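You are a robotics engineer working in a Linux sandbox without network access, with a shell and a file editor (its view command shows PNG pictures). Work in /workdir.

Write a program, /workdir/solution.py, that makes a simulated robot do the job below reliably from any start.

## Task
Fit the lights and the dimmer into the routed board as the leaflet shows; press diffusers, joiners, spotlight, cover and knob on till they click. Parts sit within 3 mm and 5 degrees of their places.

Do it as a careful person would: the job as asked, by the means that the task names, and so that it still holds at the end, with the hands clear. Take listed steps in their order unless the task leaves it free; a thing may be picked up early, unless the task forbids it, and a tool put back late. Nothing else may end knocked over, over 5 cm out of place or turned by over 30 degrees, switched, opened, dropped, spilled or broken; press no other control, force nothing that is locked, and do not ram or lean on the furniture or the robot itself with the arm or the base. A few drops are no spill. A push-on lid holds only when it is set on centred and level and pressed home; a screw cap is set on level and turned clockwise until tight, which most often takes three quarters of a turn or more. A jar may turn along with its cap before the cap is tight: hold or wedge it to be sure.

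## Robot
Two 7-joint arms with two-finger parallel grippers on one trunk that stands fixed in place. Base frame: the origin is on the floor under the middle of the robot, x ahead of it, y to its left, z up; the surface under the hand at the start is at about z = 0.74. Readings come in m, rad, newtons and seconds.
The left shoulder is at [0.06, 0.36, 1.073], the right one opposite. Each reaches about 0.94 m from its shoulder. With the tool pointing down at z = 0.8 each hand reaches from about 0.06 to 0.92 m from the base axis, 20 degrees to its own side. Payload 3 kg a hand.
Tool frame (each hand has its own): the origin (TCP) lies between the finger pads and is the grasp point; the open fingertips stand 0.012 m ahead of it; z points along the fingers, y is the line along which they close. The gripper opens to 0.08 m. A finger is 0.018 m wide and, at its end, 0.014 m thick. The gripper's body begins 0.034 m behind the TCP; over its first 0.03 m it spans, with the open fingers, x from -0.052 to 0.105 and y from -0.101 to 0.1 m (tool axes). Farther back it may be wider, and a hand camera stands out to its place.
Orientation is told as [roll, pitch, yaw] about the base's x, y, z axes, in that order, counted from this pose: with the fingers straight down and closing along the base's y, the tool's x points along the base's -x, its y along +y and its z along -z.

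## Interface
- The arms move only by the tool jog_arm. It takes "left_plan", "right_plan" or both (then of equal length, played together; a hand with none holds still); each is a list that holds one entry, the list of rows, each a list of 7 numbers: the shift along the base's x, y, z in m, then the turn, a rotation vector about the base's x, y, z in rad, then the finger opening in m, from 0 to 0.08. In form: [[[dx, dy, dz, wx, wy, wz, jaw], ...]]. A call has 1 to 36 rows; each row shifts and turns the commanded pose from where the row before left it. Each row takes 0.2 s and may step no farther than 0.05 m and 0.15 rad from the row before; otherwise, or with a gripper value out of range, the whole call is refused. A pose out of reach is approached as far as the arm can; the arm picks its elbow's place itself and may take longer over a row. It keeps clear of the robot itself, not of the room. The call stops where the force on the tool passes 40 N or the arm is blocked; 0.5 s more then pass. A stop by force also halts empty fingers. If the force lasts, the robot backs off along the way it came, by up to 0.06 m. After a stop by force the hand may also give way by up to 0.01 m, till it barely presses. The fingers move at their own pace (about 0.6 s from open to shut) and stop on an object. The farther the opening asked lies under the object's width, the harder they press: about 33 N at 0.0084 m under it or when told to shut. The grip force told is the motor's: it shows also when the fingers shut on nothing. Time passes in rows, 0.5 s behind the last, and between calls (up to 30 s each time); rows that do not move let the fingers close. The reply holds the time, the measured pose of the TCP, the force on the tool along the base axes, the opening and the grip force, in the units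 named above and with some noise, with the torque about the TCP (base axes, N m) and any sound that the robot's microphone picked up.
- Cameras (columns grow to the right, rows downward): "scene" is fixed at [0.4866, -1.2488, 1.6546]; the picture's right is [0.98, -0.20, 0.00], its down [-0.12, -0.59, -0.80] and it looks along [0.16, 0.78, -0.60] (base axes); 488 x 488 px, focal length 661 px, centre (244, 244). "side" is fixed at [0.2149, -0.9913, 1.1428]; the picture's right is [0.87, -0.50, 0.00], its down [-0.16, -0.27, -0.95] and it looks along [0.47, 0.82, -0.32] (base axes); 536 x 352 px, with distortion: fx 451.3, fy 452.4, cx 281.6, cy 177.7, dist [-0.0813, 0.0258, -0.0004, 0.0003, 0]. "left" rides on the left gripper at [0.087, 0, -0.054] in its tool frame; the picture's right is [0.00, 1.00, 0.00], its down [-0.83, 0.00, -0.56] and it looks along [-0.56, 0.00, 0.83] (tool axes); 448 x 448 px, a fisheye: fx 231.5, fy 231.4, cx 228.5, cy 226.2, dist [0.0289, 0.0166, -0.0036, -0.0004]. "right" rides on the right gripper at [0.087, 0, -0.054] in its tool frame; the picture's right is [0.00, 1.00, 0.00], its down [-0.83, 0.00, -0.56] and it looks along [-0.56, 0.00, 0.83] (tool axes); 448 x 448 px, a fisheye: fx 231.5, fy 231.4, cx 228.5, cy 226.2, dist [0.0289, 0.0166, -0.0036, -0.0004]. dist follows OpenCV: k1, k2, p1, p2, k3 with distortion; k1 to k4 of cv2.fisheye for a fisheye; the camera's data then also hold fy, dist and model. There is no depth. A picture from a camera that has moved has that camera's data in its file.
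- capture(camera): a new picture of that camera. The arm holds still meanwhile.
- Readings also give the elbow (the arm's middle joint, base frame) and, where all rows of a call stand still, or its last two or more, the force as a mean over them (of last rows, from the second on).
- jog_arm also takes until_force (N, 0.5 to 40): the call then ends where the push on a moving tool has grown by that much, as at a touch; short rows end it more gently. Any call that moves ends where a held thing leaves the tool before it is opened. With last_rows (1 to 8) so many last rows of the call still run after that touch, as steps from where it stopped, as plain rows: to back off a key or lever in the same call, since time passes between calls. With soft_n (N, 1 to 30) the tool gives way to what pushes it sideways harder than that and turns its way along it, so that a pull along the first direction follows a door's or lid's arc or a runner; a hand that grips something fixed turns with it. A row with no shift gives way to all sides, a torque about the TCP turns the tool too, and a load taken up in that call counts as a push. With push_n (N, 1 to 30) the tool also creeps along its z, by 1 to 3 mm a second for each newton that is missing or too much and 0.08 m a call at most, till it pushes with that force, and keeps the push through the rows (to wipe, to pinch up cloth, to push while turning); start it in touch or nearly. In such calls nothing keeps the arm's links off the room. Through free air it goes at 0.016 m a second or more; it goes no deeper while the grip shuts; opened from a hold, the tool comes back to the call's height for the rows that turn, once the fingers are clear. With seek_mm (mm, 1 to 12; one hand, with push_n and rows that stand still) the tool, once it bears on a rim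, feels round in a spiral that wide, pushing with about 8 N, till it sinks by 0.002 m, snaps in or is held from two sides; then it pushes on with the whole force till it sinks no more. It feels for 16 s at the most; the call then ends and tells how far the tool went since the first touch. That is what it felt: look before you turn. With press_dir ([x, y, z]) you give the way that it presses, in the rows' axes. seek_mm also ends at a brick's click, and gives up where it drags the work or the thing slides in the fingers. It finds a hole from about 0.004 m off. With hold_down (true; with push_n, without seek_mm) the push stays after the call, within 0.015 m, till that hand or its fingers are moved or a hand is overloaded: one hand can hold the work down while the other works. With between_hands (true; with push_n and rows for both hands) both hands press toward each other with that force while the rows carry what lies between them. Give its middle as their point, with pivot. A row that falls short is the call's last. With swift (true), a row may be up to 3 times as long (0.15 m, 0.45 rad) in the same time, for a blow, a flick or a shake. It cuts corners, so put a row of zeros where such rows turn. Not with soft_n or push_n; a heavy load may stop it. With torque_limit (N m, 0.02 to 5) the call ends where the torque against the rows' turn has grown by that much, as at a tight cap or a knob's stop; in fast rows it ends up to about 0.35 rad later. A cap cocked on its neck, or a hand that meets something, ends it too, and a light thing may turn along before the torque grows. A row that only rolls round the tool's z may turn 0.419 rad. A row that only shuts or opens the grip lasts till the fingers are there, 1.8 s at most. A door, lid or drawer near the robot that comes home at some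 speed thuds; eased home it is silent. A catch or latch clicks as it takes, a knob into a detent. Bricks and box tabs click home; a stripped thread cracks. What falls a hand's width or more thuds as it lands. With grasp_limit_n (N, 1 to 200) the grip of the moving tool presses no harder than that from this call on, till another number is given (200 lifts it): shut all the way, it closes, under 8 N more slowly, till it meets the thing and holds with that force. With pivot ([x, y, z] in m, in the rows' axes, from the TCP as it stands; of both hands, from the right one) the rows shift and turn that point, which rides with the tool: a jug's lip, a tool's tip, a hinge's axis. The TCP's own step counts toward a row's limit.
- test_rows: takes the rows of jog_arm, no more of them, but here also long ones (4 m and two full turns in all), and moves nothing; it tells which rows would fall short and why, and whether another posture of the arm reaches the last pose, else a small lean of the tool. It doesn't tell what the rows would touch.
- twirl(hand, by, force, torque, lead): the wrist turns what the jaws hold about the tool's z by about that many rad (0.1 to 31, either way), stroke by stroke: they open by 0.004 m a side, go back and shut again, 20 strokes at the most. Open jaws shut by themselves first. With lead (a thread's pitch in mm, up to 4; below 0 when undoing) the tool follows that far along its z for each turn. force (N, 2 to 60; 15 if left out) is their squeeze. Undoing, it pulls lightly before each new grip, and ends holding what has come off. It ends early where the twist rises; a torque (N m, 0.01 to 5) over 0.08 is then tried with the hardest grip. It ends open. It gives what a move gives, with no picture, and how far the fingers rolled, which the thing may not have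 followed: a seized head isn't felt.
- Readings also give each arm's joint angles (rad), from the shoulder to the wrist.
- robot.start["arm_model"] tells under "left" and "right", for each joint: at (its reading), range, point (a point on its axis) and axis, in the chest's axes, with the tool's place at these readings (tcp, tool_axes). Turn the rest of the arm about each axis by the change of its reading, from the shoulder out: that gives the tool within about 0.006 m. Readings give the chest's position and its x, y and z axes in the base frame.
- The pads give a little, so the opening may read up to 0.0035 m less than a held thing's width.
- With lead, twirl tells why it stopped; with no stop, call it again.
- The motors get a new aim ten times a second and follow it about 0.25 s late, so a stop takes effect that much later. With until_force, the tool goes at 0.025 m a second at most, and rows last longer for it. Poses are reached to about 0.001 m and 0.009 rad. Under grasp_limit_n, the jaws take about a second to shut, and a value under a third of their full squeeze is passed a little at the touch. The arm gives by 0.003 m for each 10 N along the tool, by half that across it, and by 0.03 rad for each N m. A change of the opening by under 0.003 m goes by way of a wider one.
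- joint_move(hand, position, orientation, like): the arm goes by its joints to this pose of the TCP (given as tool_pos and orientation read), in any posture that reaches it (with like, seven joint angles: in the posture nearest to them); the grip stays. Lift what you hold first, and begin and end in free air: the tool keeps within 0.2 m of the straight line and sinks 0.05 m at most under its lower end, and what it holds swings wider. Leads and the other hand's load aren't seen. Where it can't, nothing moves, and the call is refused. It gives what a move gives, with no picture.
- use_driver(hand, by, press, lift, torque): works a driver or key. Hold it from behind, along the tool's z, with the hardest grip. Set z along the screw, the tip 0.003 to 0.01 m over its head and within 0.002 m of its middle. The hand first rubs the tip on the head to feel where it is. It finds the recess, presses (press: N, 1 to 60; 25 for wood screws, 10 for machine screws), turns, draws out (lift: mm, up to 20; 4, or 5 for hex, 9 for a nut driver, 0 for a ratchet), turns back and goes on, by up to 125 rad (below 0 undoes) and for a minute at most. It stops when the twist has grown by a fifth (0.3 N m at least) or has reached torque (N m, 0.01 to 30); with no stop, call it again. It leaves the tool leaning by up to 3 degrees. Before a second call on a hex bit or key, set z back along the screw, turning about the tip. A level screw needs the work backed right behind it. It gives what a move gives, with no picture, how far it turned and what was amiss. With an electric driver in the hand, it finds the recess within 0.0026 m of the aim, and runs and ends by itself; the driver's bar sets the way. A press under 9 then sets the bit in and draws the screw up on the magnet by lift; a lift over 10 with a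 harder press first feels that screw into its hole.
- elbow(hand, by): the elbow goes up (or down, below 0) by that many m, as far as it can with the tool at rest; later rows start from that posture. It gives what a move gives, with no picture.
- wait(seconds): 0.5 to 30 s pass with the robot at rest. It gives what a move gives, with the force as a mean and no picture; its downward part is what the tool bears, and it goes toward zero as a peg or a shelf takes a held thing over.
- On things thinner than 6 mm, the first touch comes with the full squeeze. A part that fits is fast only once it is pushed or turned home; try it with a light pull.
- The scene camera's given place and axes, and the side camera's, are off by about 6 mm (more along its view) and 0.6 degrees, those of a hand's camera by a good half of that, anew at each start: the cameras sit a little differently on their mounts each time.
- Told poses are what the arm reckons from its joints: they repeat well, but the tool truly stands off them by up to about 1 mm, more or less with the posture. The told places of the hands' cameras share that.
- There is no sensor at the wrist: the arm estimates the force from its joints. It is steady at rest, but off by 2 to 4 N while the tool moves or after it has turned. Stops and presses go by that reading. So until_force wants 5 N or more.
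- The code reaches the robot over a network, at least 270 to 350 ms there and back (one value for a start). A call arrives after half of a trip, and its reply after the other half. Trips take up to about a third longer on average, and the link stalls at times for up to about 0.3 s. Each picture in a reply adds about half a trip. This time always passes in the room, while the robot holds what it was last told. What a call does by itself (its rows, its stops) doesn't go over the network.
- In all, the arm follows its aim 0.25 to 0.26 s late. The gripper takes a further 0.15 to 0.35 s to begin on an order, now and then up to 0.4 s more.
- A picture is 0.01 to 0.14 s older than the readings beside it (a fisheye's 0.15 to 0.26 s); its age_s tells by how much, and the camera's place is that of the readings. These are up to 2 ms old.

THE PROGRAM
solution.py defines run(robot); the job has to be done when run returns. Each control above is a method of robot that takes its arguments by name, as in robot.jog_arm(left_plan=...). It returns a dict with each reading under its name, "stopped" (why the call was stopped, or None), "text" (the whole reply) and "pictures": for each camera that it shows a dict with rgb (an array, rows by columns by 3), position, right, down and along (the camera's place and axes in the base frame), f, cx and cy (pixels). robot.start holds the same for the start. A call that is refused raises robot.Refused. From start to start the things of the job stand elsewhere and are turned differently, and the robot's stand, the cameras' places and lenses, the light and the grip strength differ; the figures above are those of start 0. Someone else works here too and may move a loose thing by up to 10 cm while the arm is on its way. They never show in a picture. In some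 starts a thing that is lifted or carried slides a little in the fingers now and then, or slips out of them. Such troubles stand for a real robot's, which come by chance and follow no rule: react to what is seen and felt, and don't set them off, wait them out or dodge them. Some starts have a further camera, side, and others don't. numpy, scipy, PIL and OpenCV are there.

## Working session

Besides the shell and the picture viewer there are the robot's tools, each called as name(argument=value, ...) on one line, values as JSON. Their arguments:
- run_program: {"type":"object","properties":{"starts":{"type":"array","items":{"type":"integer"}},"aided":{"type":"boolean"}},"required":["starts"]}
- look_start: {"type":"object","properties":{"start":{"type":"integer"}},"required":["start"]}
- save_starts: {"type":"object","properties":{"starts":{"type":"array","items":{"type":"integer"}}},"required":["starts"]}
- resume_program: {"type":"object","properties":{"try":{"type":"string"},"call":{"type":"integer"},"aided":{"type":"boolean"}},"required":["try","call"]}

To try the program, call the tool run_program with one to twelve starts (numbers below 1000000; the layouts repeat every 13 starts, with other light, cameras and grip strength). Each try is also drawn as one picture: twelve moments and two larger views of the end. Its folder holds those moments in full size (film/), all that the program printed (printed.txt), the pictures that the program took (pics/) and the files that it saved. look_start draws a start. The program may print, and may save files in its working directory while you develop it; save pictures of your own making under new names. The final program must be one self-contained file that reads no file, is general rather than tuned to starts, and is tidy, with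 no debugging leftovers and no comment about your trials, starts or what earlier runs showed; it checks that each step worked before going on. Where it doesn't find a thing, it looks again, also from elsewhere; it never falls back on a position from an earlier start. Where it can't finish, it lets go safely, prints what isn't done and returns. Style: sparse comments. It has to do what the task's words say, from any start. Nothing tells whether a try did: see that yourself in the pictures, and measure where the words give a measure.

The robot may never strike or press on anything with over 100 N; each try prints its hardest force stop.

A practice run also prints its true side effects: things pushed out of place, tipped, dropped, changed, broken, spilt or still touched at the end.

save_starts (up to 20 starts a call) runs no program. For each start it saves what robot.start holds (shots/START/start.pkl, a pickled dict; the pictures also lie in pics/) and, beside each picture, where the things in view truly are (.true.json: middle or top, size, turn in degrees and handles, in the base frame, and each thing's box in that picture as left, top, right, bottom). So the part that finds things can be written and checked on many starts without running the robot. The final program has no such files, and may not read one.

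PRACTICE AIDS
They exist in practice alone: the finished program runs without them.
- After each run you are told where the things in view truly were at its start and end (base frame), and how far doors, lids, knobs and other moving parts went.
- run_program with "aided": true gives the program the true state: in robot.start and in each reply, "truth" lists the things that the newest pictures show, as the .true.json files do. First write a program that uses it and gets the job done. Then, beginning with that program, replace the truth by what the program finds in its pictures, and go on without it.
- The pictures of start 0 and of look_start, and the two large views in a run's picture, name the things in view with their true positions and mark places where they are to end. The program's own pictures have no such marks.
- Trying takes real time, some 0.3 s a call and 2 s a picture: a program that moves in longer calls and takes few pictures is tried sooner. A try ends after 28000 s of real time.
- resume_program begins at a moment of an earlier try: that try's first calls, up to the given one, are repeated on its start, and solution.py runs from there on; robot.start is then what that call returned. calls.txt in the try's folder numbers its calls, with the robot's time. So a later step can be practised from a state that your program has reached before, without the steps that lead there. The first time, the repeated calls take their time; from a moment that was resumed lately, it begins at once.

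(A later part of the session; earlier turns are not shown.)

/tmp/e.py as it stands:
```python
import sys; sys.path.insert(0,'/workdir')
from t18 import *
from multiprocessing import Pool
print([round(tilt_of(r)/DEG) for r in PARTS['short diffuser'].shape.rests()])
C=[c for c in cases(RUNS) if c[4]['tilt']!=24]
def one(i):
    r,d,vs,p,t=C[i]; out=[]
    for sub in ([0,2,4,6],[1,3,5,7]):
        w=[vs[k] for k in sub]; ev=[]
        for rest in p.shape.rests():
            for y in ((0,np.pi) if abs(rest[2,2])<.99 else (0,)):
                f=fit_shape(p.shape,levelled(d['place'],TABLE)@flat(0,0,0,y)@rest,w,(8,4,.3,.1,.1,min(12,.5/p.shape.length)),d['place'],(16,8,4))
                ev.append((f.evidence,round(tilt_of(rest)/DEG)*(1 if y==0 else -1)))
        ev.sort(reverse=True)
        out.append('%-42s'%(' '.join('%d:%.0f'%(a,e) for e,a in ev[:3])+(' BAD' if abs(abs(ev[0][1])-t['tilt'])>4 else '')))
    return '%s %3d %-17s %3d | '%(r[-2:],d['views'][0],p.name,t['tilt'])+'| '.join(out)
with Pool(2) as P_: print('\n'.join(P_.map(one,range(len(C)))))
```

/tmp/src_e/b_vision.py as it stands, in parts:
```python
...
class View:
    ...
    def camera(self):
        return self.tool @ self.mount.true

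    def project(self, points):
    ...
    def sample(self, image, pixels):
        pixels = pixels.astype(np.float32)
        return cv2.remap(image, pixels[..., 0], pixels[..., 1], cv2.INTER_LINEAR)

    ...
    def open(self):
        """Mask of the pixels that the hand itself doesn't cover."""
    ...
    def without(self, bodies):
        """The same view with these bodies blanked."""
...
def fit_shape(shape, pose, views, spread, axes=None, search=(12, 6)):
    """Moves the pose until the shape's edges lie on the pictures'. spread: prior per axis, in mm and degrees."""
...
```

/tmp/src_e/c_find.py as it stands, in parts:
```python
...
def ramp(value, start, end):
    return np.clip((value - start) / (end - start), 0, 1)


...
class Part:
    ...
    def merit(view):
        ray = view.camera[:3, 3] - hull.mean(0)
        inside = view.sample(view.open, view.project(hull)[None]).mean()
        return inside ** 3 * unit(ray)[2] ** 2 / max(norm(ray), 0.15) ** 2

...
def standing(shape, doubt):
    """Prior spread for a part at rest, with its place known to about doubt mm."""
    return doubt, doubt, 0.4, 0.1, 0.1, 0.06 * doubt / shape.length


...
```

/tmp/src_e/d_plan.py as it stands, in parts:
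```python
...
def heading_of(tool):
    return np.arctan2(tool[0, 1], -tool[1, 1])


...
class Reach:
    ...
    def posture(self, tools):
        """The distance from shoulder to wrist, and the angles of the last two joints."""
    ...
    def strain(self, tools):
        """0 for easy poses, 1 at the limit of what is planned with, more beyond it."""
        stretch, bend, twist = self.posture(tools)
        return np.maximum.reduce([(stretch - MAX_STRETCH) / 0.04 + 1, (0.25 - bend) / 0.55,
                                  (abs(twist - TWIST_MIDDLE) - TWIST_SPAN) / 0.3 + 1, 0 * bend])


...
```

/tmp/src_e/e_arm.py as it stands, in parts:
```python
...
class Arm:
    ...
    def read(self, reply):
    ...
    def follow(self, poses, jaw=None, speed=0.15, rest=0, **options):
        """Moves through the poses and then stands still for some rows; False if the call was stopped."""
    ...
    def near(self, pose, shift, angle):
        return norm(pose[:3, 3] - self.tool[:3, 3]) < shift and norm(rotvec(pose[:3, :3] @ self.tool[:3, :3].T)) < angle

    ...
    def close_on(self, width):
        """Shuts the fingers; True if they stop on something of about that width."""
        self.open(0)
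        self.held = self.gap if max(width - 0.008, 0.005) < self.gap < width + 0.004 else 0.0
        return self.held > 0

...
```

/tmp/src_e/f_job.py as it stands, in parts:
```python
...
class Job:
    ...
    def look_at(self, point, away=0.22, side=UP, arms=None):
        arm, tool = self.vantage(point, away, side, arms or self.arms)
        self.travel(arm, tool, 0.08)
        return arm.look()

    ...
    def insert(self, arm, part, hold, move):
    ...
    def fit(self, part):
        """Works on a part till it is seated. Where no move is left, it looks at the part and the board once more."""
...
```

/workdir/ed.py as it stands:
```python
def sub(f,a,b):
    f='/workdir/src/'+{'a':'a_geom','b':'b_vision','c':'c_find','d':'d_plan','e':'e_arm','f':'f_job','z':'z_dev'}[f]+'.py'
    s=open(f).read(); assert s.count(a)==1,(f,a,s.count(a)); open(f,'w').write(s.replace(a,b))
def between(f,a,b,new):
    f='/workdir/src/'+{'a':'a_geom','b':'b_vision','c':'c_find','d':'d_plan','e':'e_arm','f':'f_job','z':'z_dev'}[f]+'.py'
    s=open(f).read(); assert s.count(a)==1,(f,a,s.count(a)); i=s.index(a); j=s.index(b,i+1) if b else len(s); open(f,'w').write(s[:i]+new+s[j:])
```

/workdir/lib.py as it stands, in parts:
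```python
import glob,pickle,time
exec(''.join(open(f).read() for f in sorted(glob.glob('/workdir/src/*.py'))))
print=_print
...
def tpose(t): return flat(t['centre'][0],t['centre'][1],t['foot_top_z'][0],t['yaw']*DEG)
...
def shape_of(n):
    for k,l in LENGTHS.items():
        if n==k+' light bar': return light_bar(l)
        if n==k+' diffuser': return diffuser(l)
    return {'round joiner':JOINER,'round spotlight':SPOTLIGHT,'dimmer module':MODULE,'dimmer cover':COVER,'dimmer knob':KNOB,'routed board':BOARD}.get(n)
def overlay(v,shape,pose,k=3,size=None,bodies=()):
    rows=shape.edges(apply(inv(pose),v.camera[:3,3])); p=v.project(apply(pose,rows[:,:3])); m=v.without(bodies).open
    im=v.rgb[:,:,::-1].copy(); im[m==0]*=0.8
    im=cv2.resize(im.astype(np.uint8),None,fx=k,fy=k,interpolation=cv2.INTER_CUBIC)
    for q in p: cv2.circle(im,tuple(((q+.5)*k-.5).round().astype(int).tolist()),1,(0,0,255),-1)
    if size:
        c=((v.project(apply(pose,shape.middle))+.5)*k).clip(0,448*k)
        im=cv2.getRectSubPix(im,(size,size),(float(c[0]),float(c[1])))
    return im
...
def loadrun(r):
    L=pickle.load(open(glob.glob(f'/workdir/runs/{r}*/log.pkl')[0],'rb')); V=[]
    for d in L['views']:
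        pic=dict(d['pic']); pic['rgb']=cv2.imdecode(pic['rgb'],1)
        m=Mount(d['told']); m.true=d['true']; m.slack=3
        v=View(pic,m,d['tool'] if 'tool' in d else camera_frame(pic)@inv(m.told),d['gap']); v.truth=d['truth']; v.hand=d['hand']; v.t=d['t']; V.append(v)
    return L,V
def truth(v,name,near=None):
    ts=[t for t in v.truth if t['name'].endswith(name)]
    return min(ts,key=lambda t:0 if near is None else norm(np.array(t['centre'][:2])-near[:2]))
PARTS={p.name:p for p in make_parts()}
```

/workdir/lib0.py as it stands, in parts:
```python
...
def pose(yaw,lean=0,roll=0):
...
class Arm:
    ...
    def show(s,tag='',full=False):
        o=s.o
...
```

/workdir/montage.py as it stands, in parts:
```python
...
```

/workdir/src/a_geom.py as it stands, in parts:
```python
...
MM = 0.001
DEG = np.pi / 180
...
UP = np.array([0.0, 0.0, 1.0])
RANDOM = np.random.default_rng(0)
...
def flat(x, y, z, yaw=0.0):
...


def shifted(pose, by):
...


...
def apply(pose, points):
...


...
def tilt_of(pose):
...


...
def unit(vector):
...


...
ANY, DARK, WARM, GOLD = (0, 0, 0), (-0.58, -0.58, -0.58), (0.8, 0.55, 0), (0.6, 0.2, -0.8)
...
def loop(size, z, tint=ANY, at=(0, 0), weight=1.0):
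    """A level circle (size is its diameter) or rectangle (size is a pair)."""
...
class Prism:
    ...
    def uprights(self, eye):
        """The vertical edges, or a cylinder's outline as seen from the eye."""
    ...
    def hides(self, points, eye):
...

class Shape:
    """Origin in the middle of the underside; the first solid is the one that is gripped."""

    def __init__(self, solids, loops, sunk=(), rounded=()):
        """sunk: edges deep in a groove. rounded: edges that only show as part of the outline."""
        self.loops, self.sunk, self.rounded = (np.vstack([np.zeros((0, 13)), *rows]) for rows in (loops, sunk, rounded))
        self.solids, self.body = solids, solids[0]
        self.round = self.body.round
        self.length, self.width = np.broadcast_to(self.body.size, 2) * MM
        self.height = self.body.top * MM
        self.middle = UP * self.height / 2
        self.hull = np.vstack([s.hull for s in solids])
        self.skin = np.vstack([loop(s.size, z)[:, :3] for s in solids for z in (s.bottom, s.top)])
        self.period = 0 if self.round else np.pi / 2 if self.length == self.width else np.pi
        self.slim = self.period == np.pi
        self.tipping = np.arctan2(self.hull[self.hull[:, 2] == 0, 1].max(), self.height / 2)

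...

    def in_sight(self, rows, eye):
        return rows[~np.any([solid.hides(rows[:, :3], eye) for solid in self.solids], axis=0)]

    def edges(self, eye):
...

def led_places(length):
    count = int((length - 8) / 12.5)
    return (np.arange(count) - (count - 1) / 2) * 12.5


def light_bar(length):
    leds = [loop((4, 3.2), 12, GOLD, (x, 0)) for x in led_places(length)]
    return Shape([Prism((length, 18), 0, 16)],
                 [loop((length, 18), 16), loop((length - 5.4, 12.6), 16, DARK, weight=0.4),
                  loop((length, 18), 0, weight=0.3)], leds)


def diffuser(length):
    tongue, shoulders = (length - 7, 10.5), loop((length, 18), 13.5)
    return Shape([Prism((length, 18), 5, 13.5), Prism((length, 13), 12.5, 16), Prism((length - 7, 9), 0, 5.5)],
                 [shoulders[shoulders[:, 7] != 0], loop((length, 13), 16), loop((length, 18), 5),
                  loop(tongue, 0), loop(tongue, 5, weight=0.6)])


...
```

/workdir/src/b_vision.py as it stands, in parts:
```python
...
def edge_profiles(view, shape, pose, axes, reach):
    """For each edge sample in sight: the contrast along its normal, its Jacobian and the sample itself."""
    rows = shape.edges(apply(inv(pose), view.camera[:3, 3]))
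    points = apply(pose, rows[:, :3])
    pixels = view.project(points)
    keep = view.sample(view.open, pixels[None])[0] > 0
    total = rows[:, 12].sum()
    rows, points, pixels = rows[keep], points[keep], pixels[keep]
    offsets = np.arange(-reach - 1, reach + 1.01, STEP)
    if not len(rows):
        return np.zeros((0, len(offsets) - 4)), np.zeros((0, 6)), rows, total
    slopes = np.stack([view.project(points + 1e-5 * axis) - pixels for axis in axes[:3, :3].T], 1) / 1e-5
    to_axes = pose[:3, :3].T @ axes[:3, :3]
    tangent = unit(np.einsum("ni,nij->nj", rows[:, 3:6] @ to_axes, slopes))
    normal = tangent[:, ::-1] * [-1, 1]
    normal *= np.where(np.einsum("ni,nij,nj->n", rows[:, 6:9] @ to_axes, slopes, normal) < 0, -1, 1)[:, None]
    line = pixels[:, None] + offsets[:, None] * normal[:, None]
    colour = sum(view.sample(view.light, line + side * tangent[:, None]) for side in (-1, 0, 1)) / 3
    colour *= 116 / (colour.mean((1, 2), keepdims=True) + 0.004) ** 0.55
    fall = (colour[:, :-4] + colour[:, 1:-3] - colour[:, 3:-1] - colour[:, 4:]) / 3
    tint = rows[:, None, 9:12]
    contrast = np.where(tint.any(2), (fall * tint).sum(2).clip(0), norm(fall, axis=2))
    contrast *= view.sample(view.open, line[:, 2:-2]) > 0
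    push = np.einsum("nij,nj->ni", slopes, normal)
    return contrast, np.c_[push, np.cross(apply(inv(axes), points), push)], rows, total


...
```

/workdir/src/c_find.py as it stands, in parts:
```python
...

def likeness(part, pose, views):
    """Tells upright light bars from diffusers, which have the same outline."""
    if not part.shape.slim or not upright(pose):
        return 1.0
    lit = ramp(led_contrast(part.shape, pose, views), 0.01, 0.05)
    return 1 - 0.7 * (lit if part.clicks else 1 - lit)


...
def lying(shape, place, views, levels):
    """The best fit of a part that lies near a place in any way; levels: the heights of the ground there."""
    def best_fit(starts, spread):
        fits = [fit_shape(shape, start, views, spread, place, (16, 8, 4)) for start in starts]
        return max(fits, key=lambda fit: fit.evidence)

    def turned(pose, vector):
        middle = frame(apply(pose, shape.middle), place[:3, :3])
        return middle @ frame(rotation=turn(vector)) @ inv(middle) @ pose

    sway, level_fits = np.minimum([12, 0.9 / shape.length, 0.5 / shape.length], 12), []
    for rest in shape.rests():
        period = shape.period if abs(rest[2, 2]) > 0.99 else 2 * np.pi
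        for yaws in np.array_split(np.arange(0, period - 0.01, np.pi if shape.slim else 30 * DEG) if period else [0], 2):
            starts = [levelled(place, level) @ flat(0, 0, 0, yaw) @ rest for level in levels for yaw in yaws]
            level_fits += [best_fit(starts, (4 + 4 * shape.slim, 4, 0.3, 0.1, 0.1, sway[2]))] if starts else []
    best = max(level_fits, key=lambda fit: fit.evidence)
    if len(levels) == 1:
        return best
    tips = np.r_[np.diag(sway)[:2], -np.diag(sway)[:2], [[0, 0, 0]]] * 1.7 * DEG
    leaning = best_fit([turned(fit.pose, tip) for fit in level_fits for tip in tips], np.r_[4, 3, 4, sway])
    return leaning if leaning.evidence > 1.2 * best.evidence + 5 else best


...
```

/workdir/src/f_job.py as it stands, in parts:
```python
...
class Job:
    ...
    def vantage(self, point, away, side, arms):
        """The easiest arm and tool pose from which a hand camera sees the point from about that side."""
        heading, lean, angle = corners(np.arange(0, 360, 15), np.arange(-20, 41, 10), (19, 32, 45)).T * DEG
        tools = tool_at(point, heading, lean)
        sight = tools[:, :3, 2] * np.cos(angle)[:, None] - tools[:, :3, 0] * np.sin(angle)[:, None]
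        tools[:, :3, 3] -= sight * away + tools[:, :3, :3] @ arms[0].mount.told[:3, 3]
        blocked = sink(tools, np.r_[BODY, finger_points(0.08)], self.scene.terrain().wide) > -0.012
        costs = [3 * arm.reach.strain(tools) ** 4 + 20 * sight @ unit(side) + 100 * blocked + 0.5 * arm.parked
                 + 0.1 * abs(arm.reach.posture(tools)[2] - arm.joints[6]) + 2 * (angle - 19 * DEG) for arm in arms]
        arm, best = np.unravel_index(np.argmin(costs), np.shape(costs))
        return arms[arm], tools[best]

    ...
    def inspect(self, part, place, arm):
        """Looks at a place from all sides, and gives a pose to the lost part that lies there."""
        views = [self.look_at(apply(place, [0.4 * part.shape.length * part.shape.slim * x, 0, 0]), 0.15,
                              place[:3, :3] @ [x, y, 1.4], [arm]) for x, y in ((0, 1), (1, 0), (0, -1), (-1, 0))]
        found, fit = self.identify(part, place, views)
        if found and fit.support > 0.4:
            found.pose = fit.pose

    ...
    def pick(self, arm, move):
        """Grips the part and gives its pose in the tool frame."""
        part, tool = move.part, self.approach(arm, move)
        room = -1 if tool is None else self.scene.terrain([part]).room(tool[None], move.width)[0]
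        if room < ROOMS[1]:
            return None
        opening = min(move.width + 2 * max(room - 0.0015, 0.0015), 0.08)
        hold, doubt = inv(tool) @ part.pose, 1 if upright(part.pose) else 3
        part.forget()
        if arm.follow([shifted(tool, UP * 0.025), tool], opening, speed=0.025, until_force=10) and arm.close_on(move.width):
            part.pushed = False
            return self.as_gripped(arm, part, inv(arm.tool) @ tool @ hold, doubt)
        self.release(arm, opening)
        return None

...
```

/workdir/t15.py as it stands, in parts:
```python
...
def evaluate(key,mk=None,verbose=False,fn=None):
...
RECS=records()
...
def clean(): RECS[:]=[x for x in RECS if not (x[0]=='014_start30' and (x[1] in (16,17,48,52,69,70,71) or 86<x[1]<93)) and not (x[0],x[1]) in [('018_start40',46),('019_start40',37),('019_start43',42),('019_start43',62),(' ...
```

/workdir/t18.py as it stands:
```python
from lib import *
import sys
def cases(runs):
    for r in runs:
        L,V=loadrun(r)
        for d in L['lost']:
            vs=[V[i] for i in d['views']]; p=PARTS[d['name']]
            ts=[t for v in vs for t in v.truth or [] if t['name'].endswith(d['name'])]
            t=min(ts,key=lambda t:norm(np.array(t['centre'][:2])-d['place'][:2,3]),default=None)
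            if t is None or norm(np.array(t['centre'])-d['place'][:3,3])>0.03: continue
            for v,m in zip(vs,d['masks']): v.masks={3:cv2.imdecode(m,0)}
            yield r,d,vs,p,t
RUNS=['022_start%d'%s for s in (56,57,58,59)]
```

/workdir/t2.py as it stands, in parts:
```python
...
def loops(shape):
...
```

View /workdir/v/a.png

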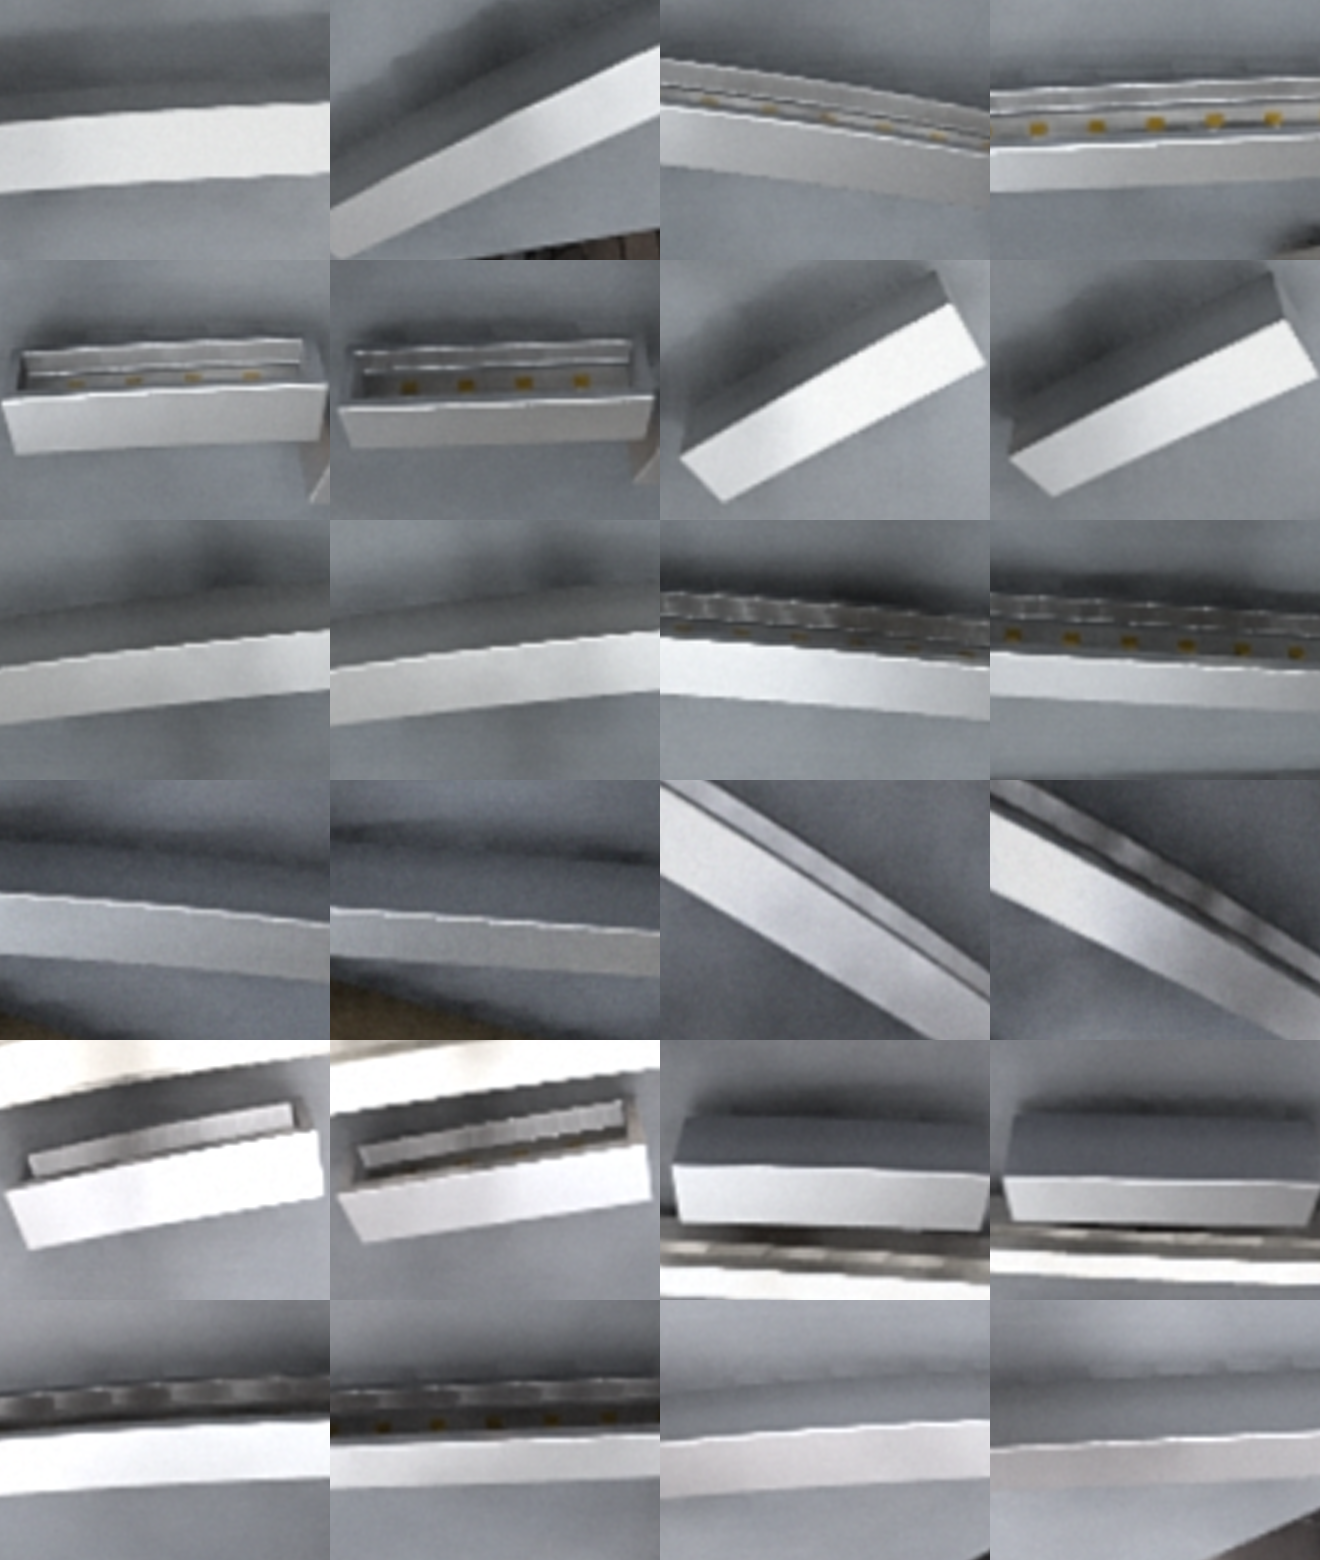

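```bash
cd /workdir && python - <<'E'
from ed import *
between('a','    def __init__(self, solids, loops, sunk=(), rounded=()):','        self.solids, self.body','''    def __init__(self, solids, loops, sunk=()):
        """sunk: edges deep in a groove."""
        self.loops, self.sunk, self.grooved = np.vstack(loops), np.vstack([np.zeros((0, 13)), *sunk]), bool(sunk)
''')
between('a','    def in_sight(self, rows, eye):','def led_places','''    def edges(self, eye, up):
        """The edge samples in sight. A light bar mirrors the table, so that its lower edges hardly show."""
        ray = unit(eye - self.loops[:, :3])
        grazing = ((self.loops[:, 2] - self.middle[2]) * ray[:, 2] < 0) & ((ray * self.loops[:, 6:9]).sum(1) < 0.25)
        rows = np.vstack([self.loops[~grazing]] + [solid.uprights(eye) for solid in self.solids])
        rows = rows[norm(np.cross(unit(eye - rows[:, :3]), rows[:, 3:6]), axis=1) > 0.3]
        rows = rows[~np.any([solid.hides(rows[:, :3], eye) for solid in self.solids], axis=0)]
        rows[self.grooved & ((rows[:, 1:3] - self.middle[1:]) @ up[1:] < -0.007), 12] *= 0.3
        ray = eye - self.sunk[:, :3]
        return np.r_[rows, self.sunk[ray[:, 2] > np.maximum(abs(ray[:, 1]), abs(ray[:, 0]) * 0.55)]]


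''')
between('a','''    return Shape([Prism((length, 18), 0, 16)],''','def diffuser','''    return Shape([Prism((length, 18), 0, 16)],
                 [loop((length, 18), 16), loop((length - 5.4, 12.6), 16, DARK, weight=0.4), loop((length, 18), 0)], leds)


''')
sub('b','shape.edges(apply(inv(pose), view.camera[:3, 3]))','shape.edges(apply(inv(pose), view.camera[:3, 3]), pose[2, :3])')
sub('c','def likeness(part, pose, views):','''def streaks(shape, pose, views):
    """How uneven the three faces of a light bar look that have no groove."""
    along, across = np.meshgrid(np.linspace(-0.35, 0.35, 15) * shape.length, np.linspace(-4.5, 4.5, 10) * MM)
    worst = 0.0
    for normal, view in itertools.product(np.array([[0, 1, 0], [0, -1, 0], [0, 0, -1]]), views):
        middle = shape.middle + normal * [0, shape.width, shape.height] / 2
        pixels = view.project(apply(pose, middle + np.dstack([along, across * normal[2], across * normal[1]])))
        seen = view.sample(view.open, pixels).all(0)
        if seen.sum() > 4 and unit(apply(inv(pose), view.camera[:3, 3]) - middle) @ normal > 0.4:
            worst = max(worst, np.median(np.ptp(np.log(view.sample(view.rgb, pixels).mean(2) + 10), axis=0)[seen]))
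    return worst


def likeness(part, pose, views):''')
E
sed -i 's/rows=shape.edges(apply(inv(pose),v.camera\[:3,3\]))/rows=shape.edges(apply(inv(pose),v.camera[:3,3]),pose[2,:3])/' lib.py
sed -i "s/ev.append((f.evidence,round(tilt_of(rest)\/DEG)\*(1 if y==0 else -1)))/ev.append((f.evidence,round(tilt_of(rest)\/DEG)*(1 if y==0 else -1),streaks(p.shape,f.pose,w)))/; s/'%d:%.0f'%(a,e) for e,a in ev\[:3\]/'%d:%.0f(%.2f)'%(a,e,s) for e,a,s in ev[:4]/; s/%-42s/%-62s/; s/if c\[4\]\['tilt'\]!=24/if 'bar' in c[3].name/" /tmp/e.py; OMP_NUM_THREADS=1 python /tmp/e.py
```

```text
[0, 48, 90, 135, 180]
56  16 short light bar     0 | 0:159(0.18) 180:109(0.59) 90:49(0.55) -90:48(0.59)            | 0:145(0.21) 180:108(0.57) -90:52(0.48) 90:46(0.89)            
56  27 medium light bar   90 | 90:92(0.03) -90:90(0.30) 180:10(0.44) 0:-50(0.32)             | 90:103(0.13) -90:99(0.35) 180:46(0.34) 0:6(0.33)              
56  49 long light bar      0 | 0:281(0.17) 180:171(0.60) -90:74(0.59) 90:73(0.58)            | 0:206(0.20) 180:141(0.52) -90:55(0.52) 90:32(0.53)            
56  71 short light bar    90 | -90:98(0.05) 90:96(0.39) 180:13(0.45) 0:-6(0.43)              | -90:91(0.12) 90:88(0.44) 180:24(0.49) 0:16(0.40)              
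56  82 medium light bar    0 | 0:145(0.11) 180:88(0.77) -90:35(0.73) 90:30(0.76)             | 0:134(0.16) 180:90(0.75) 90:35(0.75) -90:27(0.66)             
56 104 long light bar     90 | 90:147(0.14) -90:144(0.27) 180:41(0.35) 0:-64(0.36)           | 90:143(0.13) -90:131(0.30) 180:50(0.27) 0:-16(0.27)           
56 126 short light bar   180 | 180:107(0.15) 0:70(0.15) -90:23(0.14) 90:21(0.11)             | 180:94(0.19) 0:76(0.19) -90:21(0.18) 90:16(0.16)              
57  16 short light bar     0 | 0:161(0.18) 180:110(0.63) -90:36(0.62) 90:33(0.61)            | 0:133(0.22) 180:100(0.44) -90:41(0.56) 90:39(0.61)            
57  37 medium light bar    0 | 0:187(0.17) 180:115(0.58) 90:56(0.57) -90:40(0.58)            | 0:161(0.24) 180:111(0.59) 90:62(0.54) -90:32(0.57)            
57  47 long light bar      0 | 0:265(0.00) 180:143(0.51) 90:72(0.52) -90:49(0.56)            | 0:200(0.19) 180:125(0.57) 90:91(0.55) -90:45(0.56)            
57  69 short light bar     0 | 180:0(0.00) 90:0(0.00) 0:0(0.00) -90:0(0.00) BAD              | 180:0(0.00) 90:0(0.00) 0:0(0.00) -90:0(0.00) BAD              
57  90 medium light bar    0 | 0:175(0.15) 180:108(0.59) 90:48(0.58) -90:42(0.57)            | 0:173(0.20) 180:121(0.56) 90:61(0.53) -90:35(0.54)            
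57 101 long light bar     90 | 90:156(0.13) -90:156(0.05) 180:45(0.14) 0:-65(0.14)           | 90:139(0.14) -90:125(0.62) 180:67(0.58) 0:5(0.59)             
57 122 short light bar     0 | 180:0(0.00) 90:0(0.00) 0:0(0.00) -90:0(0.00) BAD              | 180:0(0.00) 90:0(0.00) 0:0(0.00) -90:0(0.00) BAD              
57 133 medium light bar    0 | 0:193(0.17) 180:129(0.60) 90:60(0.57) -90:47(0.58)            | 0:175(0.21) 180:127(0.52) 90:48(0.59) -90:34(0.53)            
58  16 short light bar     0 | 0:87(0.20) 180:63(0.70) -90:44(0.72) 90:40(0.71)              | 0:85(0.23) 180:65(0.55) -90:27(0.71) 90:23(0.72)              
58  38 medium light bar  180 | 180:107(0.17) 0:48(0.17) -90:32(0.16) 90:30(0.03)             | 180:91(0.17) 0:54(0.17) -90:36(0.15) 90:22(0.16)              
58  71 short light bar     0 | 0:78(0.21) 180:57(0.62) -90:43(0.65) 90:33(0.64)              | 0:95(0.22) 180:68(0.46) -90:21(0.78) 90:15(0.76)              
59  16 short light bar     0 | 0:96(0.17) 180:68(0.57) 90:36(0.58) -90:33(0.59)              | 0:71(0.20) 180:51(0.57) 90:32(0.56) -90:24(0.57)              
59  38 medium light bar    0 | 0:112(0.00) 180:72(0.64) 90:40(0.59) -90:32(0.57)             | 0:103(0.13) 180:72(0.41) 90:39(0.42) -90:36(0.40)             
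59  60 long light bar      0 | 0:204(0.16) 180:125(0.63) 90:65(0.49) -90:56(0.65)            | 0:151(0.18) 180:103(0.56) -90:46(0.53) 90:22(0.50)            
59  82 short light bar    90 | -90:49(0.14) 90:47(0.12) 180:13(0.64) 0:-26(0.63)             | -90:56(0.16) 90:47(0.77) 180:2(0.75) 0:-30(0.62)              
59 104 medium light bar   90 | 90:61(0.55) -90:59(0.12) 180:34(0.36) 0:-26(0.36)             | -90:52(0.15) 90:46(0.55) 180:25(0.70) 0:-11(0.72)             
59 126 long light bar     90 | -90:125(0.36) 90:125(0.03) 180:1(0.64) 0:-111(0.64)           | -90:130(0.37) 90:123(0.12) 180:32(0.31) 0:-40(0.32)           
59 148 short light bar     0 | 0:79(0.28) 180:46(0.81) 90:37(0.77) -90:30(0.77)              | 0:78(0.22) 180:50(0.73) 90:23(0.73) -90:10(0.73)              
59 170 medium light bar    0 | 0:102(0.18) 180:68(0.56) 90:34(0.53) -90:31(0.52)             | 0:83(0.20) 180:66(0.42) 90:24(0.64) -90:17(0.64)              
```

```bash
cd /workdir && python - <<'E'
from ed import *
sub('c','''            worst = max(worst, np.median(np.ptp(np.log(view.sample(view.rgb, pixels).mean(2) + 10), axis=0)[seen]))
''','''            slopes = np.diff(np.log(view.sample(view.rgb, pixels).mean(2) + 10), axis=0)
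            worst = max(worst, np.ptp(slopes[:, seen].mean(1)))
''')
E
OMP_NUM_THREADS=1 python /tmp/e.py
```

```text
[0, 48, 90, 135, 180]
56  16 short light bar     0 | 0:159(0.04) 180:109(0.40) 90:49(0.72) -90:48(0.59)            | 0:145(0.05) 180:108(0.42) -90:52(0.36) 90:46(0.38)            
56  27 medium light bar   90 | 90:92(0.01) -90:90(0.31) 180:10(0.32) 0:-50(0.21)             | 90:103(0.01) -90:99(0.42) 180:46(0.38) 0:6(0.37)              
56  49 long light bar      0 | 0:281(0.04) 180:171(0.30) -90:74(0.40) 90:73(0.59)            | 0:206(0.04) 180:141(0.33) -90:55(0.55) 90:32(0.48)            
56  71 short light bar    90 | -90:98(0.01) 90:96(0.29) 180:13(0.29) 0:-6(0.32)              | -90:91(0.02) 90:88(0.44) 180:24(0.38) 0:16(0.41)              
56  82 medium light bar    0 | 0:145(0.02) 180:88(0.67) -90:35(0.61) 90:30(0.54)             | 0:134(0.03) 180:90(0.63) 90:35(0.66) -90:27(0.70)             
56 104 long light bar     90 | 90:147(0.02) -90:144(0.20) 180:41(0.21) 0:-64(0.23)           | 90:143(0.02) -90:131(0.30) 180:50(0.28) 0:-16(0.30)           
56 126 short light bar   180 | 180:107(0.02) 0:70(0.02) -90:23(0.04) 90:21(0.04)             | 180:94(0.03) 0:76(0.03) -90:21(0.03) 90:16(0.03)              
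57  16 short light bar     0 | 0:161(0.02) 180:110(0.38) -90:36(0.71) 90:33(0.72)            | 0:133(0.04) 180:100(0.26) -90:41(0.53) 90:39(0.52)            
57  37 medium light bar    0 | 0:187(0.02) 180:115(0.40) 90:56(0.58) -90:40(0.42)            | 0:161(0.05) 180:111(0.28) 90:62(0.60) -90:32(0.49)            
57  47 long light bar      0 | 0:265(0.00) 180:143(0.48) 90:72(0.41) -90:49(0.48)            | 0:200(0.02) 180:125(0.32) 90:91(0.38) -90:45(0.34)            
57  69 short light bar     0 | 180:0(0.00) 90:0(0.00) 0:0(0.00) -90:0(0.00) BAD              | 180:0(0.00) 90:0(0.00) 0:0(0.00) -90:0(0.00) BAD              
57  90 medium light bar    0 | 0:175(0.03) 180:108(0.43) 90:48(0.50) -90:42(0.55)            | 0:173(0.04) 180:121(0.27) 90:61(0.68) -90:35(0.63)            
57 101 long light bar     90 | 90:156(0.02) -90:156(0.01) 180:45(0.01) 0:-65(0.02)           | 90:139(0.04) -90:125(0.28) 180:67(0.29) 0:5(0.30)             
57 122 short light bar     0 | 180:0(0.00) 90:0(0.00) 0:0(0.00) -90:0(0.00) BAD              | 180:0(0.00) 90:0(0.00) 0:0(0.00) -90:0(0.00) BAD              
57 133 medium light bar    0 | 0:193(0.04) 180:129(0.39) 90:60(0.53) -90:47(0.56)            | 0:175(0.04) 180:127(0.25) 90:48(0.53) -90:34(0.51)            
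58  16 short light bar     0 | 0:87(0.04) 180:63(0.61) -90:44(0.87) 90:40(0.84)              | 0:85(0.06) 180:65(0.33) -90:27(0.70) 90:23(0.67)              
58  38 medium light bar  180 | 180:107(0.04) 0:48(0.04) -90:32(0.10) 90:30(0.01)             | 180:91(0.04) 0:54(0.04) -90:36(0.04) 90:22(0.07)              
58  71 short light bar     0 | 0:78(0.05) 180:57(0.45) -90:43(0.89) 90:33(0.95)              | 0:95(0.05) 180:68(0.43) -90:21(0.47) 90:15(0.41)              
59  16 short light bar     0 | 0:96(0.04) 180:68(0.50) 90:36(0.56) -90:33(0.56)              | 0:71(0.04) 180:51(0.45) 90:32(0.55) -90:24(0.41)              
59  38 medium light bar    0 | 0:112(0.00) 180:72(0.33) 90:40(0.44) -90:32(0.33)             | 0:103(0.02) 180:72(0.24) 90:39(0.44) -90:36(0.43)             
59  60 long light bar      0 | 0:204(0.02) 180:125(0.46) 90:65(0.43) -90:56(0.44)            | 0:151(0.03) 180:103(0.42) -90:46(0.38) 90:22(0.38)            
59  82 short light bar    90 | -90:49(0.02) 90:47(0.11) 180:13(0.28) 0:-26(0.27)             | -90:56(0.03) 90:47(0.35) 180:2(0.46) 0:-30(0.58)              
59 104 medium light bar   90 | 90:61(0.18) -90:59(0.02) 180:34(0.24) 0:-26(0.23)             | -90:52(0.03) 90:46(0.22) 180:25(0.22) 0:-11(0.23)             
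59 126 long light bar     90 | -90:125(0.21) 90:125(0.01) 180:1(0.26) 0:-111(0.24)           | -90:130(0.26) 90:123(0.01) 180:32(0.31) 0:-40(0.26)           
59 148 short light bar     0 | 0:79(0.02) 180:46(0.48) 90:37(0.56) -90:30(0.55)              | 0:78(0.04) 180:50(0.38) 90:23(0.51) -90:10(0.45)              
59 170 medium light bar    0 | 0:102(0.03) 180:68(0.32) 90:34(0.58) -90:31(0.58)             | 0:83(0.05) 180:66(0.32) 90:24(0.44) -90:17(0.44)              
```

```bash
cd /workdir && python - <<'E'
from ed import *
sub('c','''    def best_fit(starts, spread):
        fits = [fit_shape(shape, start, views, spread, place, (16, 8, 4)) for start in starts]
        return max(fits, key=lambda fit: fit.evidence)
''','''    def merit(fit):
        doubt = ramp(streaks(shape, fit.pose, views), 0.05, 0.25) if shape.grooved else 0
        return fit.evidence - 0.6 * doubt * abs(fit.evidence)

    def best_fit(starts, spread):
        return max((fit_shape(shape, start, views, spread, place, (16, 8, 4)) for start in starts), key=merit)
''')
sub('c','best = max(level_fits, key=lambda fit: fit.evidence)','best = max(level_fits, key=merit)')
sub('c','return leaning if leaning.evidence > 1.2 * best.evidence + 5 else best','return leaning if merit(leaning) > 1.2 * merit(best) + 5 else best')
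sub('f','''        views = [self.look_at(apply(place, [0.4 * part.shape.length * part.shape.slim * x, 0, 0]), 0.15,
                              place[:3, :3] @ [x, y, 1.4], [arm]) for x, y in ((0, 1), (1, 0), (0, -1), (-1, 0))]
''','''        end, slope = (0.4 * part.shape.length, 0.8) if part.shape.slim else (0, 1.4)
        views = [self.look_at(apply(place, [end * x, 0, 0]), 0.15, place[:3, :3] @ [x, y, slope], [arm])
                 for x, y in ((0, 1), (1, 0), (0, -1), (-1, 0))]
''')
sub('f','''        costs = [3 * arm.reach.strain(tools) ** 4 + 20 * sight @ unit(side) + 100 * blocked + 0.5 * arm.parked
                 + 0.1 * abs(arm.reach.posture(tools)[2] - arm.joints[6]) + 2 * (angle - 19 * DEG) for arm in arms]
''','''        strain = np.array([arm.reach.strain(tools) for arm in arms])
        effort = np.array([0.5 * arm.parked + 0.1 * abs(arm.reach.posture(tools)[2] - arm.joints[6]) for arm in arms])
        costs = 3 * strain ** 4 + 10 * (strain > 1) + effort + 20 * sight @ unit(side) + 100 * blocked + 2 * angle
''')
sub('f','np.unravel_index(np.argmin(costs), np.shape(costs))','np.unravel_index(costs.argmin(), costs.shape)')
sub('f','''        if arm.follow([shifted(tool, UP * 0.025), tool], opening, speed=0.025, until_force=10) and arm.close_on(move.width):
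''','''        arm.follow([shifted(tool, UP * 0.025), tool], opening, speed=0.025, until_force=10)
        if arm.near(tool, 0.003, 3 * DEG) and arm.close_on(move.width):
''')
E
cat t15.py t16.py t17.py t5.py | head -90
```

```text
from lib import *
import sys,os
def records():
    f='/tmp/hand.pkl'; R=pickle.load(open(f,'rb')) if os.path.exists(f) else {}
    for d in sorted(glob.glob('/workdir/runs/0*/log.pkl')):
        r=d.split('/')[-2]
        if r in R or int(r[:3])<14: continue
        L,V=loadrun(r); R[r]=[(i,n,h,V[i]) for i,n,h in L['hand'] if V[i].truth and any(t['name'].endswith(n) for t in V[i].truth) and V[i].gap<.06]
    pickle.dump(R,open(f,'wb')); return [(r,*x) for r in R for x in R[r]]
def evaluate(key,mk=None,verbose=False,fn=None):
    E=[]
    for r,i,n,h,v in RECS:
        if key not in n: continue
        sh=PARTS[n].shape if mk is None else mk(PARTS[n].shape.length/MM)
        pose=v.tool@h; axes=flat(0,0,0,heading_of(v.tool))
        if tilt_of(pose)>15*DEG: continue
        same=fit_shape(sh,pose,[v],(0.6,0.15,0.4,0.1,0.5,0.15),axes,(3,)); slid=fit_shape(sh,pose,[v],(4,0.3,4,0.1,6,0.2),axes,(20,8,4))
        t=truth(v,n,pose[:3,3]); H=sh.hull[:,2].max()
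        err=lambda p:np.r_[(apply(p,UP*H/2)-t['centre'])@axes[:3,:3]*1e3,tilt_of(p)/DEG-t['tilt']]
        use=slid.support>same.support+.05
        E.append(np.r_[err(pose),err(slid.pose),err((slid if use else same).pose),same.support,slid.support])
        if verbose: print(r,i,n[:6],'tilt',t['tilt'],E[-1][:4].round(1),E[-1][4:8].round(1),'%.2f %.2f'%(same.support,slid.support),'SLID'*int(use))
    E=np.array(E); print(key,len(E),'slid mean',E[:,4:8].mean(0),'sd',E[:,4:8].std(0),'| used mean',E[:,8:12].mean(0),'sd',E[:,8:12].std(0),'max',abs(E[:,8:12]).max(0),'sup',E[:,12:].mean(0))
RECS=records()
if __name__=='__main__':
    evaluate('diffuser',verbose=True)
    for k in ('bar','joiner','spot','module','cover','knob'): evaluate(k)
def clean(): RECS[:]=[x for x in RECS if not (x[0]=='014_start30' and (x[1] in (16,17,48,52,69,70,71) or 86<x[1]<93)) and not (x[0],x[1]) in [('018_start40',46),('019_start40',37),('019_start43',42),('019_start43',62),('019_start43',62)]]
from lib import *
import re
out=[]
for r in sys.argv[1:]:
    L,V=loadrun(r)
    txt=open(glob.glob(f'/workdir/runs/{r}*/log.txt')[0]).read()
    idx=sorted({int(m) for m in re.findall(r'v(\d+) confirm',txt)})
    for k in idx:
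        v=V[k]
        T=[t for t in v.truth if shape_of(t['name']) is not None and 'board' not in t['name']]
        P_=[(t,PARTS[t['name'].replace('round ','')]) for t in T]
        for t,p in P_:
            if t['tilt']>0 or t['foot_top_z'][0]>0.742: continue
            pose=tpose(t); d=norm(pose[:3,3]-v.camera[:3,3])
            if d>0.33: continue
            vv=[v.without([apply(tpose(u),s.hull) for u,q in P_ if u is not t for s in q.shape.solids])]
            for sh in [0]+([RANDOM.choice([-1,1])*RANDOM.choice([25,37.5,50,62.5])] if p.shape.slim else [-40]):
                f=fit_shape(p.shape,pose@flat(sh*MM+RANDOM.normal()*0.0006,RANDOM.normal()*0.0006,0),vv,standing(p.shape,3),np.eye(4))
                el=np.arcsin(unit(v.camera[:3,3]-pose[:3,3])[2])/DEG
                out.append((r,k,p.name,sh,d,el,f.seen,f.support,likeness(p,f.pose,vv),f.ends,norm(f.pose[:2,3]-pose[:2,3])*1e3))
pickle.dump(out,open('/tmp/t16_%s.pkl'%sys.argv[1],'wb'))
from lib import *
out=[]
for r in sys.argv[1:]:
    L,V=loadrun(r)
    for k,name,hold in L['hand']:
        v=V[k]; p=PARTS[name]
        if not p.shape.slim: continue
        axes=flat(0,0,0,heading_of(v.tool))
        def two(pose):
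            same = fit_shape(p.shape, pose, [v], (0.6, 0.15, 0.4, 0.1, 0.5, 0.15), axes, (3,))
            slid = fit_shape(p.shape, pose, [v], (4, 0.3, 4, 0.1, 6, 0.2), axes, (20, 8, 4))
            return same,slid
        s0,s1=two(v.tool@hold); base=(s1 if s1.support>s0.support+.05 else s0)
        t=truth(v,name); d=(apply(base.pose,UP*p.shape.hull[:,2].max()/2)-t['centre'])
        if norm(d)>0.002: continue
        for sh in (0,3,-3,6,-6,30,-30):
            a,b=two(base.pose@flat(sh*MM,0,0))
            e=lambda f:(inv(base.pose)@f.pose)[0,3]*1e3
            out.append((r,k,name,sh,a.support,a.ends,e(a),b.support,b.ends,e(b)))
pickle.dump(out,open('/tmp/t17_%s.pkl'%sys.argv[1],'wb'))
from lib import *
import sys
for s in map(int,sys.argv[1:]):
    S,M,V,T=survey(s); b=tpose([t for t in T if 'board' in t['name']][0])
    for h in M: B=calibrate(M[h],V[h][1:],b)
    B=levelled(B,TABLE); vs=V['left'][1:]+V['right'][1:]; g=OVERVIEW
    m=colour_maps(vs,g,B); lf=find_leaflet(m,g,B); top=table_top(m,g,B)
    m['open']*=cv2.dilate(top.astype(np.uint8),disc(0.02,g))*~g.footprint(apply(B,BOARD.hull),0.004)
    sc=Scene([]); sc.add_leaflet(lf); m['open']*=(sc.fixed<TABLE+.001)[MAP.index(g.points())]
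    OUT.clear(); ps=make_parts(); 
    find_parts(ps,vs,m,g,B); print()
    err=[min(norm(p.pose[:2,3]-t['centre'][:2]) for t in T if t['name'].endswith(p.name))*1e3 if p.pose is not None else 99 for p in ps]
    print(s,'leaflet',lf[:2,3].round(3).tolist(),'%.0f'%(yaw_of(lf)/DEG),'maxerr %.1f'%max(err),[p.name for p,e in zip(ps,err) if e>2])
```

```bash
cd /workdir && sed -i "s#^import glob,pickle,time#import glob,pickle,time,os#; s#glob.glob('/workdir/src/\*.py')#glob.glob(os.environ.get('SRC','/workdir/src')+'/*.py')#" lib.py && cat > /tmp/f.py <<'E'
import sys; sys.path.insert(0,'/workdir')
from t15 import *
clean(); RECS[:]=[x for x in RECS if int(x[0][:3])>=19]
evaluate('diffuser'); evaluate('bar')
E
rm -f /tmp/hand.pkl; OMP_NUM_THREADS=1 python /tmp/f.py; SRC=/tmp/src_e OMP_NUM_THREADS=1 python /tmp/f.py
```

```text
bash:  7112 Killed                     OMP_NUM_THREADS=1 python /tmp/f.py
Traceback (most recent call last):
  File "/tmp/f.py", line 2, in <module>
    from t15 import *
  File "/workdir/t15.py", line 24, in <module>
    RECS=records()
  File "/workdir/t15.py", line 4, in records
    f='/tmp/hand.pkl'; R=pickle.load(open(f,'rb')) if os.path.exists(f) else {}
                         ~~~~~~~~~~~^^^^^^^^^^^^^^
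EOFError: Ran out of input
```

```bash
cd /workdir && rm -f /tmp/hand.pkl && cat > t19.py <<'E'
from lib import *
import re
key=sys.argv[1]; H=[]; C=[]
for d in sorted(glob.glob('/workdir/runs/02[01]*/log.pkl')):
    r=d.split('/')[-2]; L,V=loadrun(r)
    for i,n,h in L['hand']:
        v=V[i]
        if key not in n or not v.truth or not any(t['name'].endswith(n) for t in v.truth): continue
        sh=PARTS[n].shape; pose=v.tool@h; axes=flat(0,0,0,heading_of(v.tool)); t=truth(v,n,pose[:3,3])
        if tilt_of(pose)>10*DEG or norm(apply(pose,UP*.008)-t['centre'])>.003: continue
        same=fit_shape(sh,pose,[v],(0.6,0.15,0.4,0.1,0.5,0.15),axes,(3,)); slid=fit_shape(sh,pose,[v],(4,0.3,4,0.1,6,0.2),axes,(20,8,4))
        g=fit_shape(sh,pose,[v],(1,.8,.4,.4,.6,.5),axes,(6,4))
        err=lambda p:np.r_[(apply(p,UP*.008)-t['centre'])@axes[:3,:3]*1e3,tilt_of(p)/DEG-t['tilt']]
        H.append(np.r_[err(g.pose),err(slid.pose),same.support,slid.support,same.ends])
    for k in sorted({int(m) for m in re.findall(r'v(\d+) confirm',open(d[:-3]+'txt').read())}):
        v=V[k]; T=[(t,PARTS[t['name'].replace('round ','')]) for t in v.truth or [] if shape_of(t['name']) is not None and 'board' not in t['name']]
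        for t,p in T:
            pose=tpose(t)
            if key not in p.name or t['tilt']>0 or t['foot_top_z'][0]>0.742 or norm(pose[:3,3]-v.camera[:3,3])>.3: continue
            vv=[v.without([apply(tpose(u),s.hull) for u,q in T if u is not t for s in q.shape.solids])]
            f=fit_shape(p.shape,pose@flat(*RANDOM.normal(size=2)*.001,0),vv,standing(p.shape,3),np.eye(4))
            if f.seen>.6: C.append(np.r_[(inv(pose)@f.pose)[:2,3]*1e3,f.support,f.ends,min(f.support*likeness(p,f.pose,vv),1.2*f.ends)])
H=np.array(H); C=np.array(C)
print('hand',len(H),'mean',H.mean(0),'\n sd',H.std(0),'\n max',abs(H[:,:8]).max(0),'min',np.percentile(H[:,8:],[0,3],axis=0).round(2).tolist())
print('confirm',len(C),'mean',C.mean(0),'sd',C.std(0),'max',abs(C[:,:2]).max(0),'low',np.percentile(C[:,2:],[0,3,10],axis=0).round(2).tolist())
E
(OMP_NUM_THREADS=1 python t19.py diffuser > /tmp/new.txt &  SRC=/tmp/src_e OMP_NUM_THREADS=1 python t19.py diffuser > /tmp/old.txt; wait); echo new; cat /tmp/new.txt; echo old; cat /tmp/old.txt
```

```text
new
hand 49 mean [-0.33 -0.37  0.24  0.12 -0.24 -0.38  0.73  0.29  0.73  0.76  0.72] 
 sd [0.58 0.53 0.67 0.82 0.65 0.53 0.4  0.3  0.08 0.06 0.18] 
 max [1.68 1.57 2.47 4.9  1.89 1.59 1.52 0.96] min [[0.46, 0.64, 0.04], [0.62, 0.68, 0.43]]
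confirm 144 mean [ 0.12 -0.19  0.77  0.78  0.76] sd [0.63 0.68 0.11 0.12 0.11] max [3.15 2.75] low [[0.45, 0.23, 0.28], [0.51, 0.57, 0.5], [0.61, 0.65, 0.59]]
old
hand 49 mean [-0.22 -0.37  0.05  0.08 -0.21 -0.37 -0.2   0.33  0.82  0.84  0.74] 
 sd [0.6  0.53 0.71 0.85 0.81 0.53 0.48 0.29 0.09 0.07 0.17] 
 max [1.52 1.6  2.49 5.24 3.27 1.6  1.25 0.85] min [[0.43, 0.71, 0.05], [0.65, 0.71, 0.42]]
confirm 143 mean [ 0.09 -0.17  0.87  0.8   0.85] sd [0.58 0.53 0.08 0.11 0.09] max [3.22 1.6 ] low [[0.62, 0.34, 0.41], [0.7, 0.61, 0.68], [0.75, 0.65, 0.73]]
```

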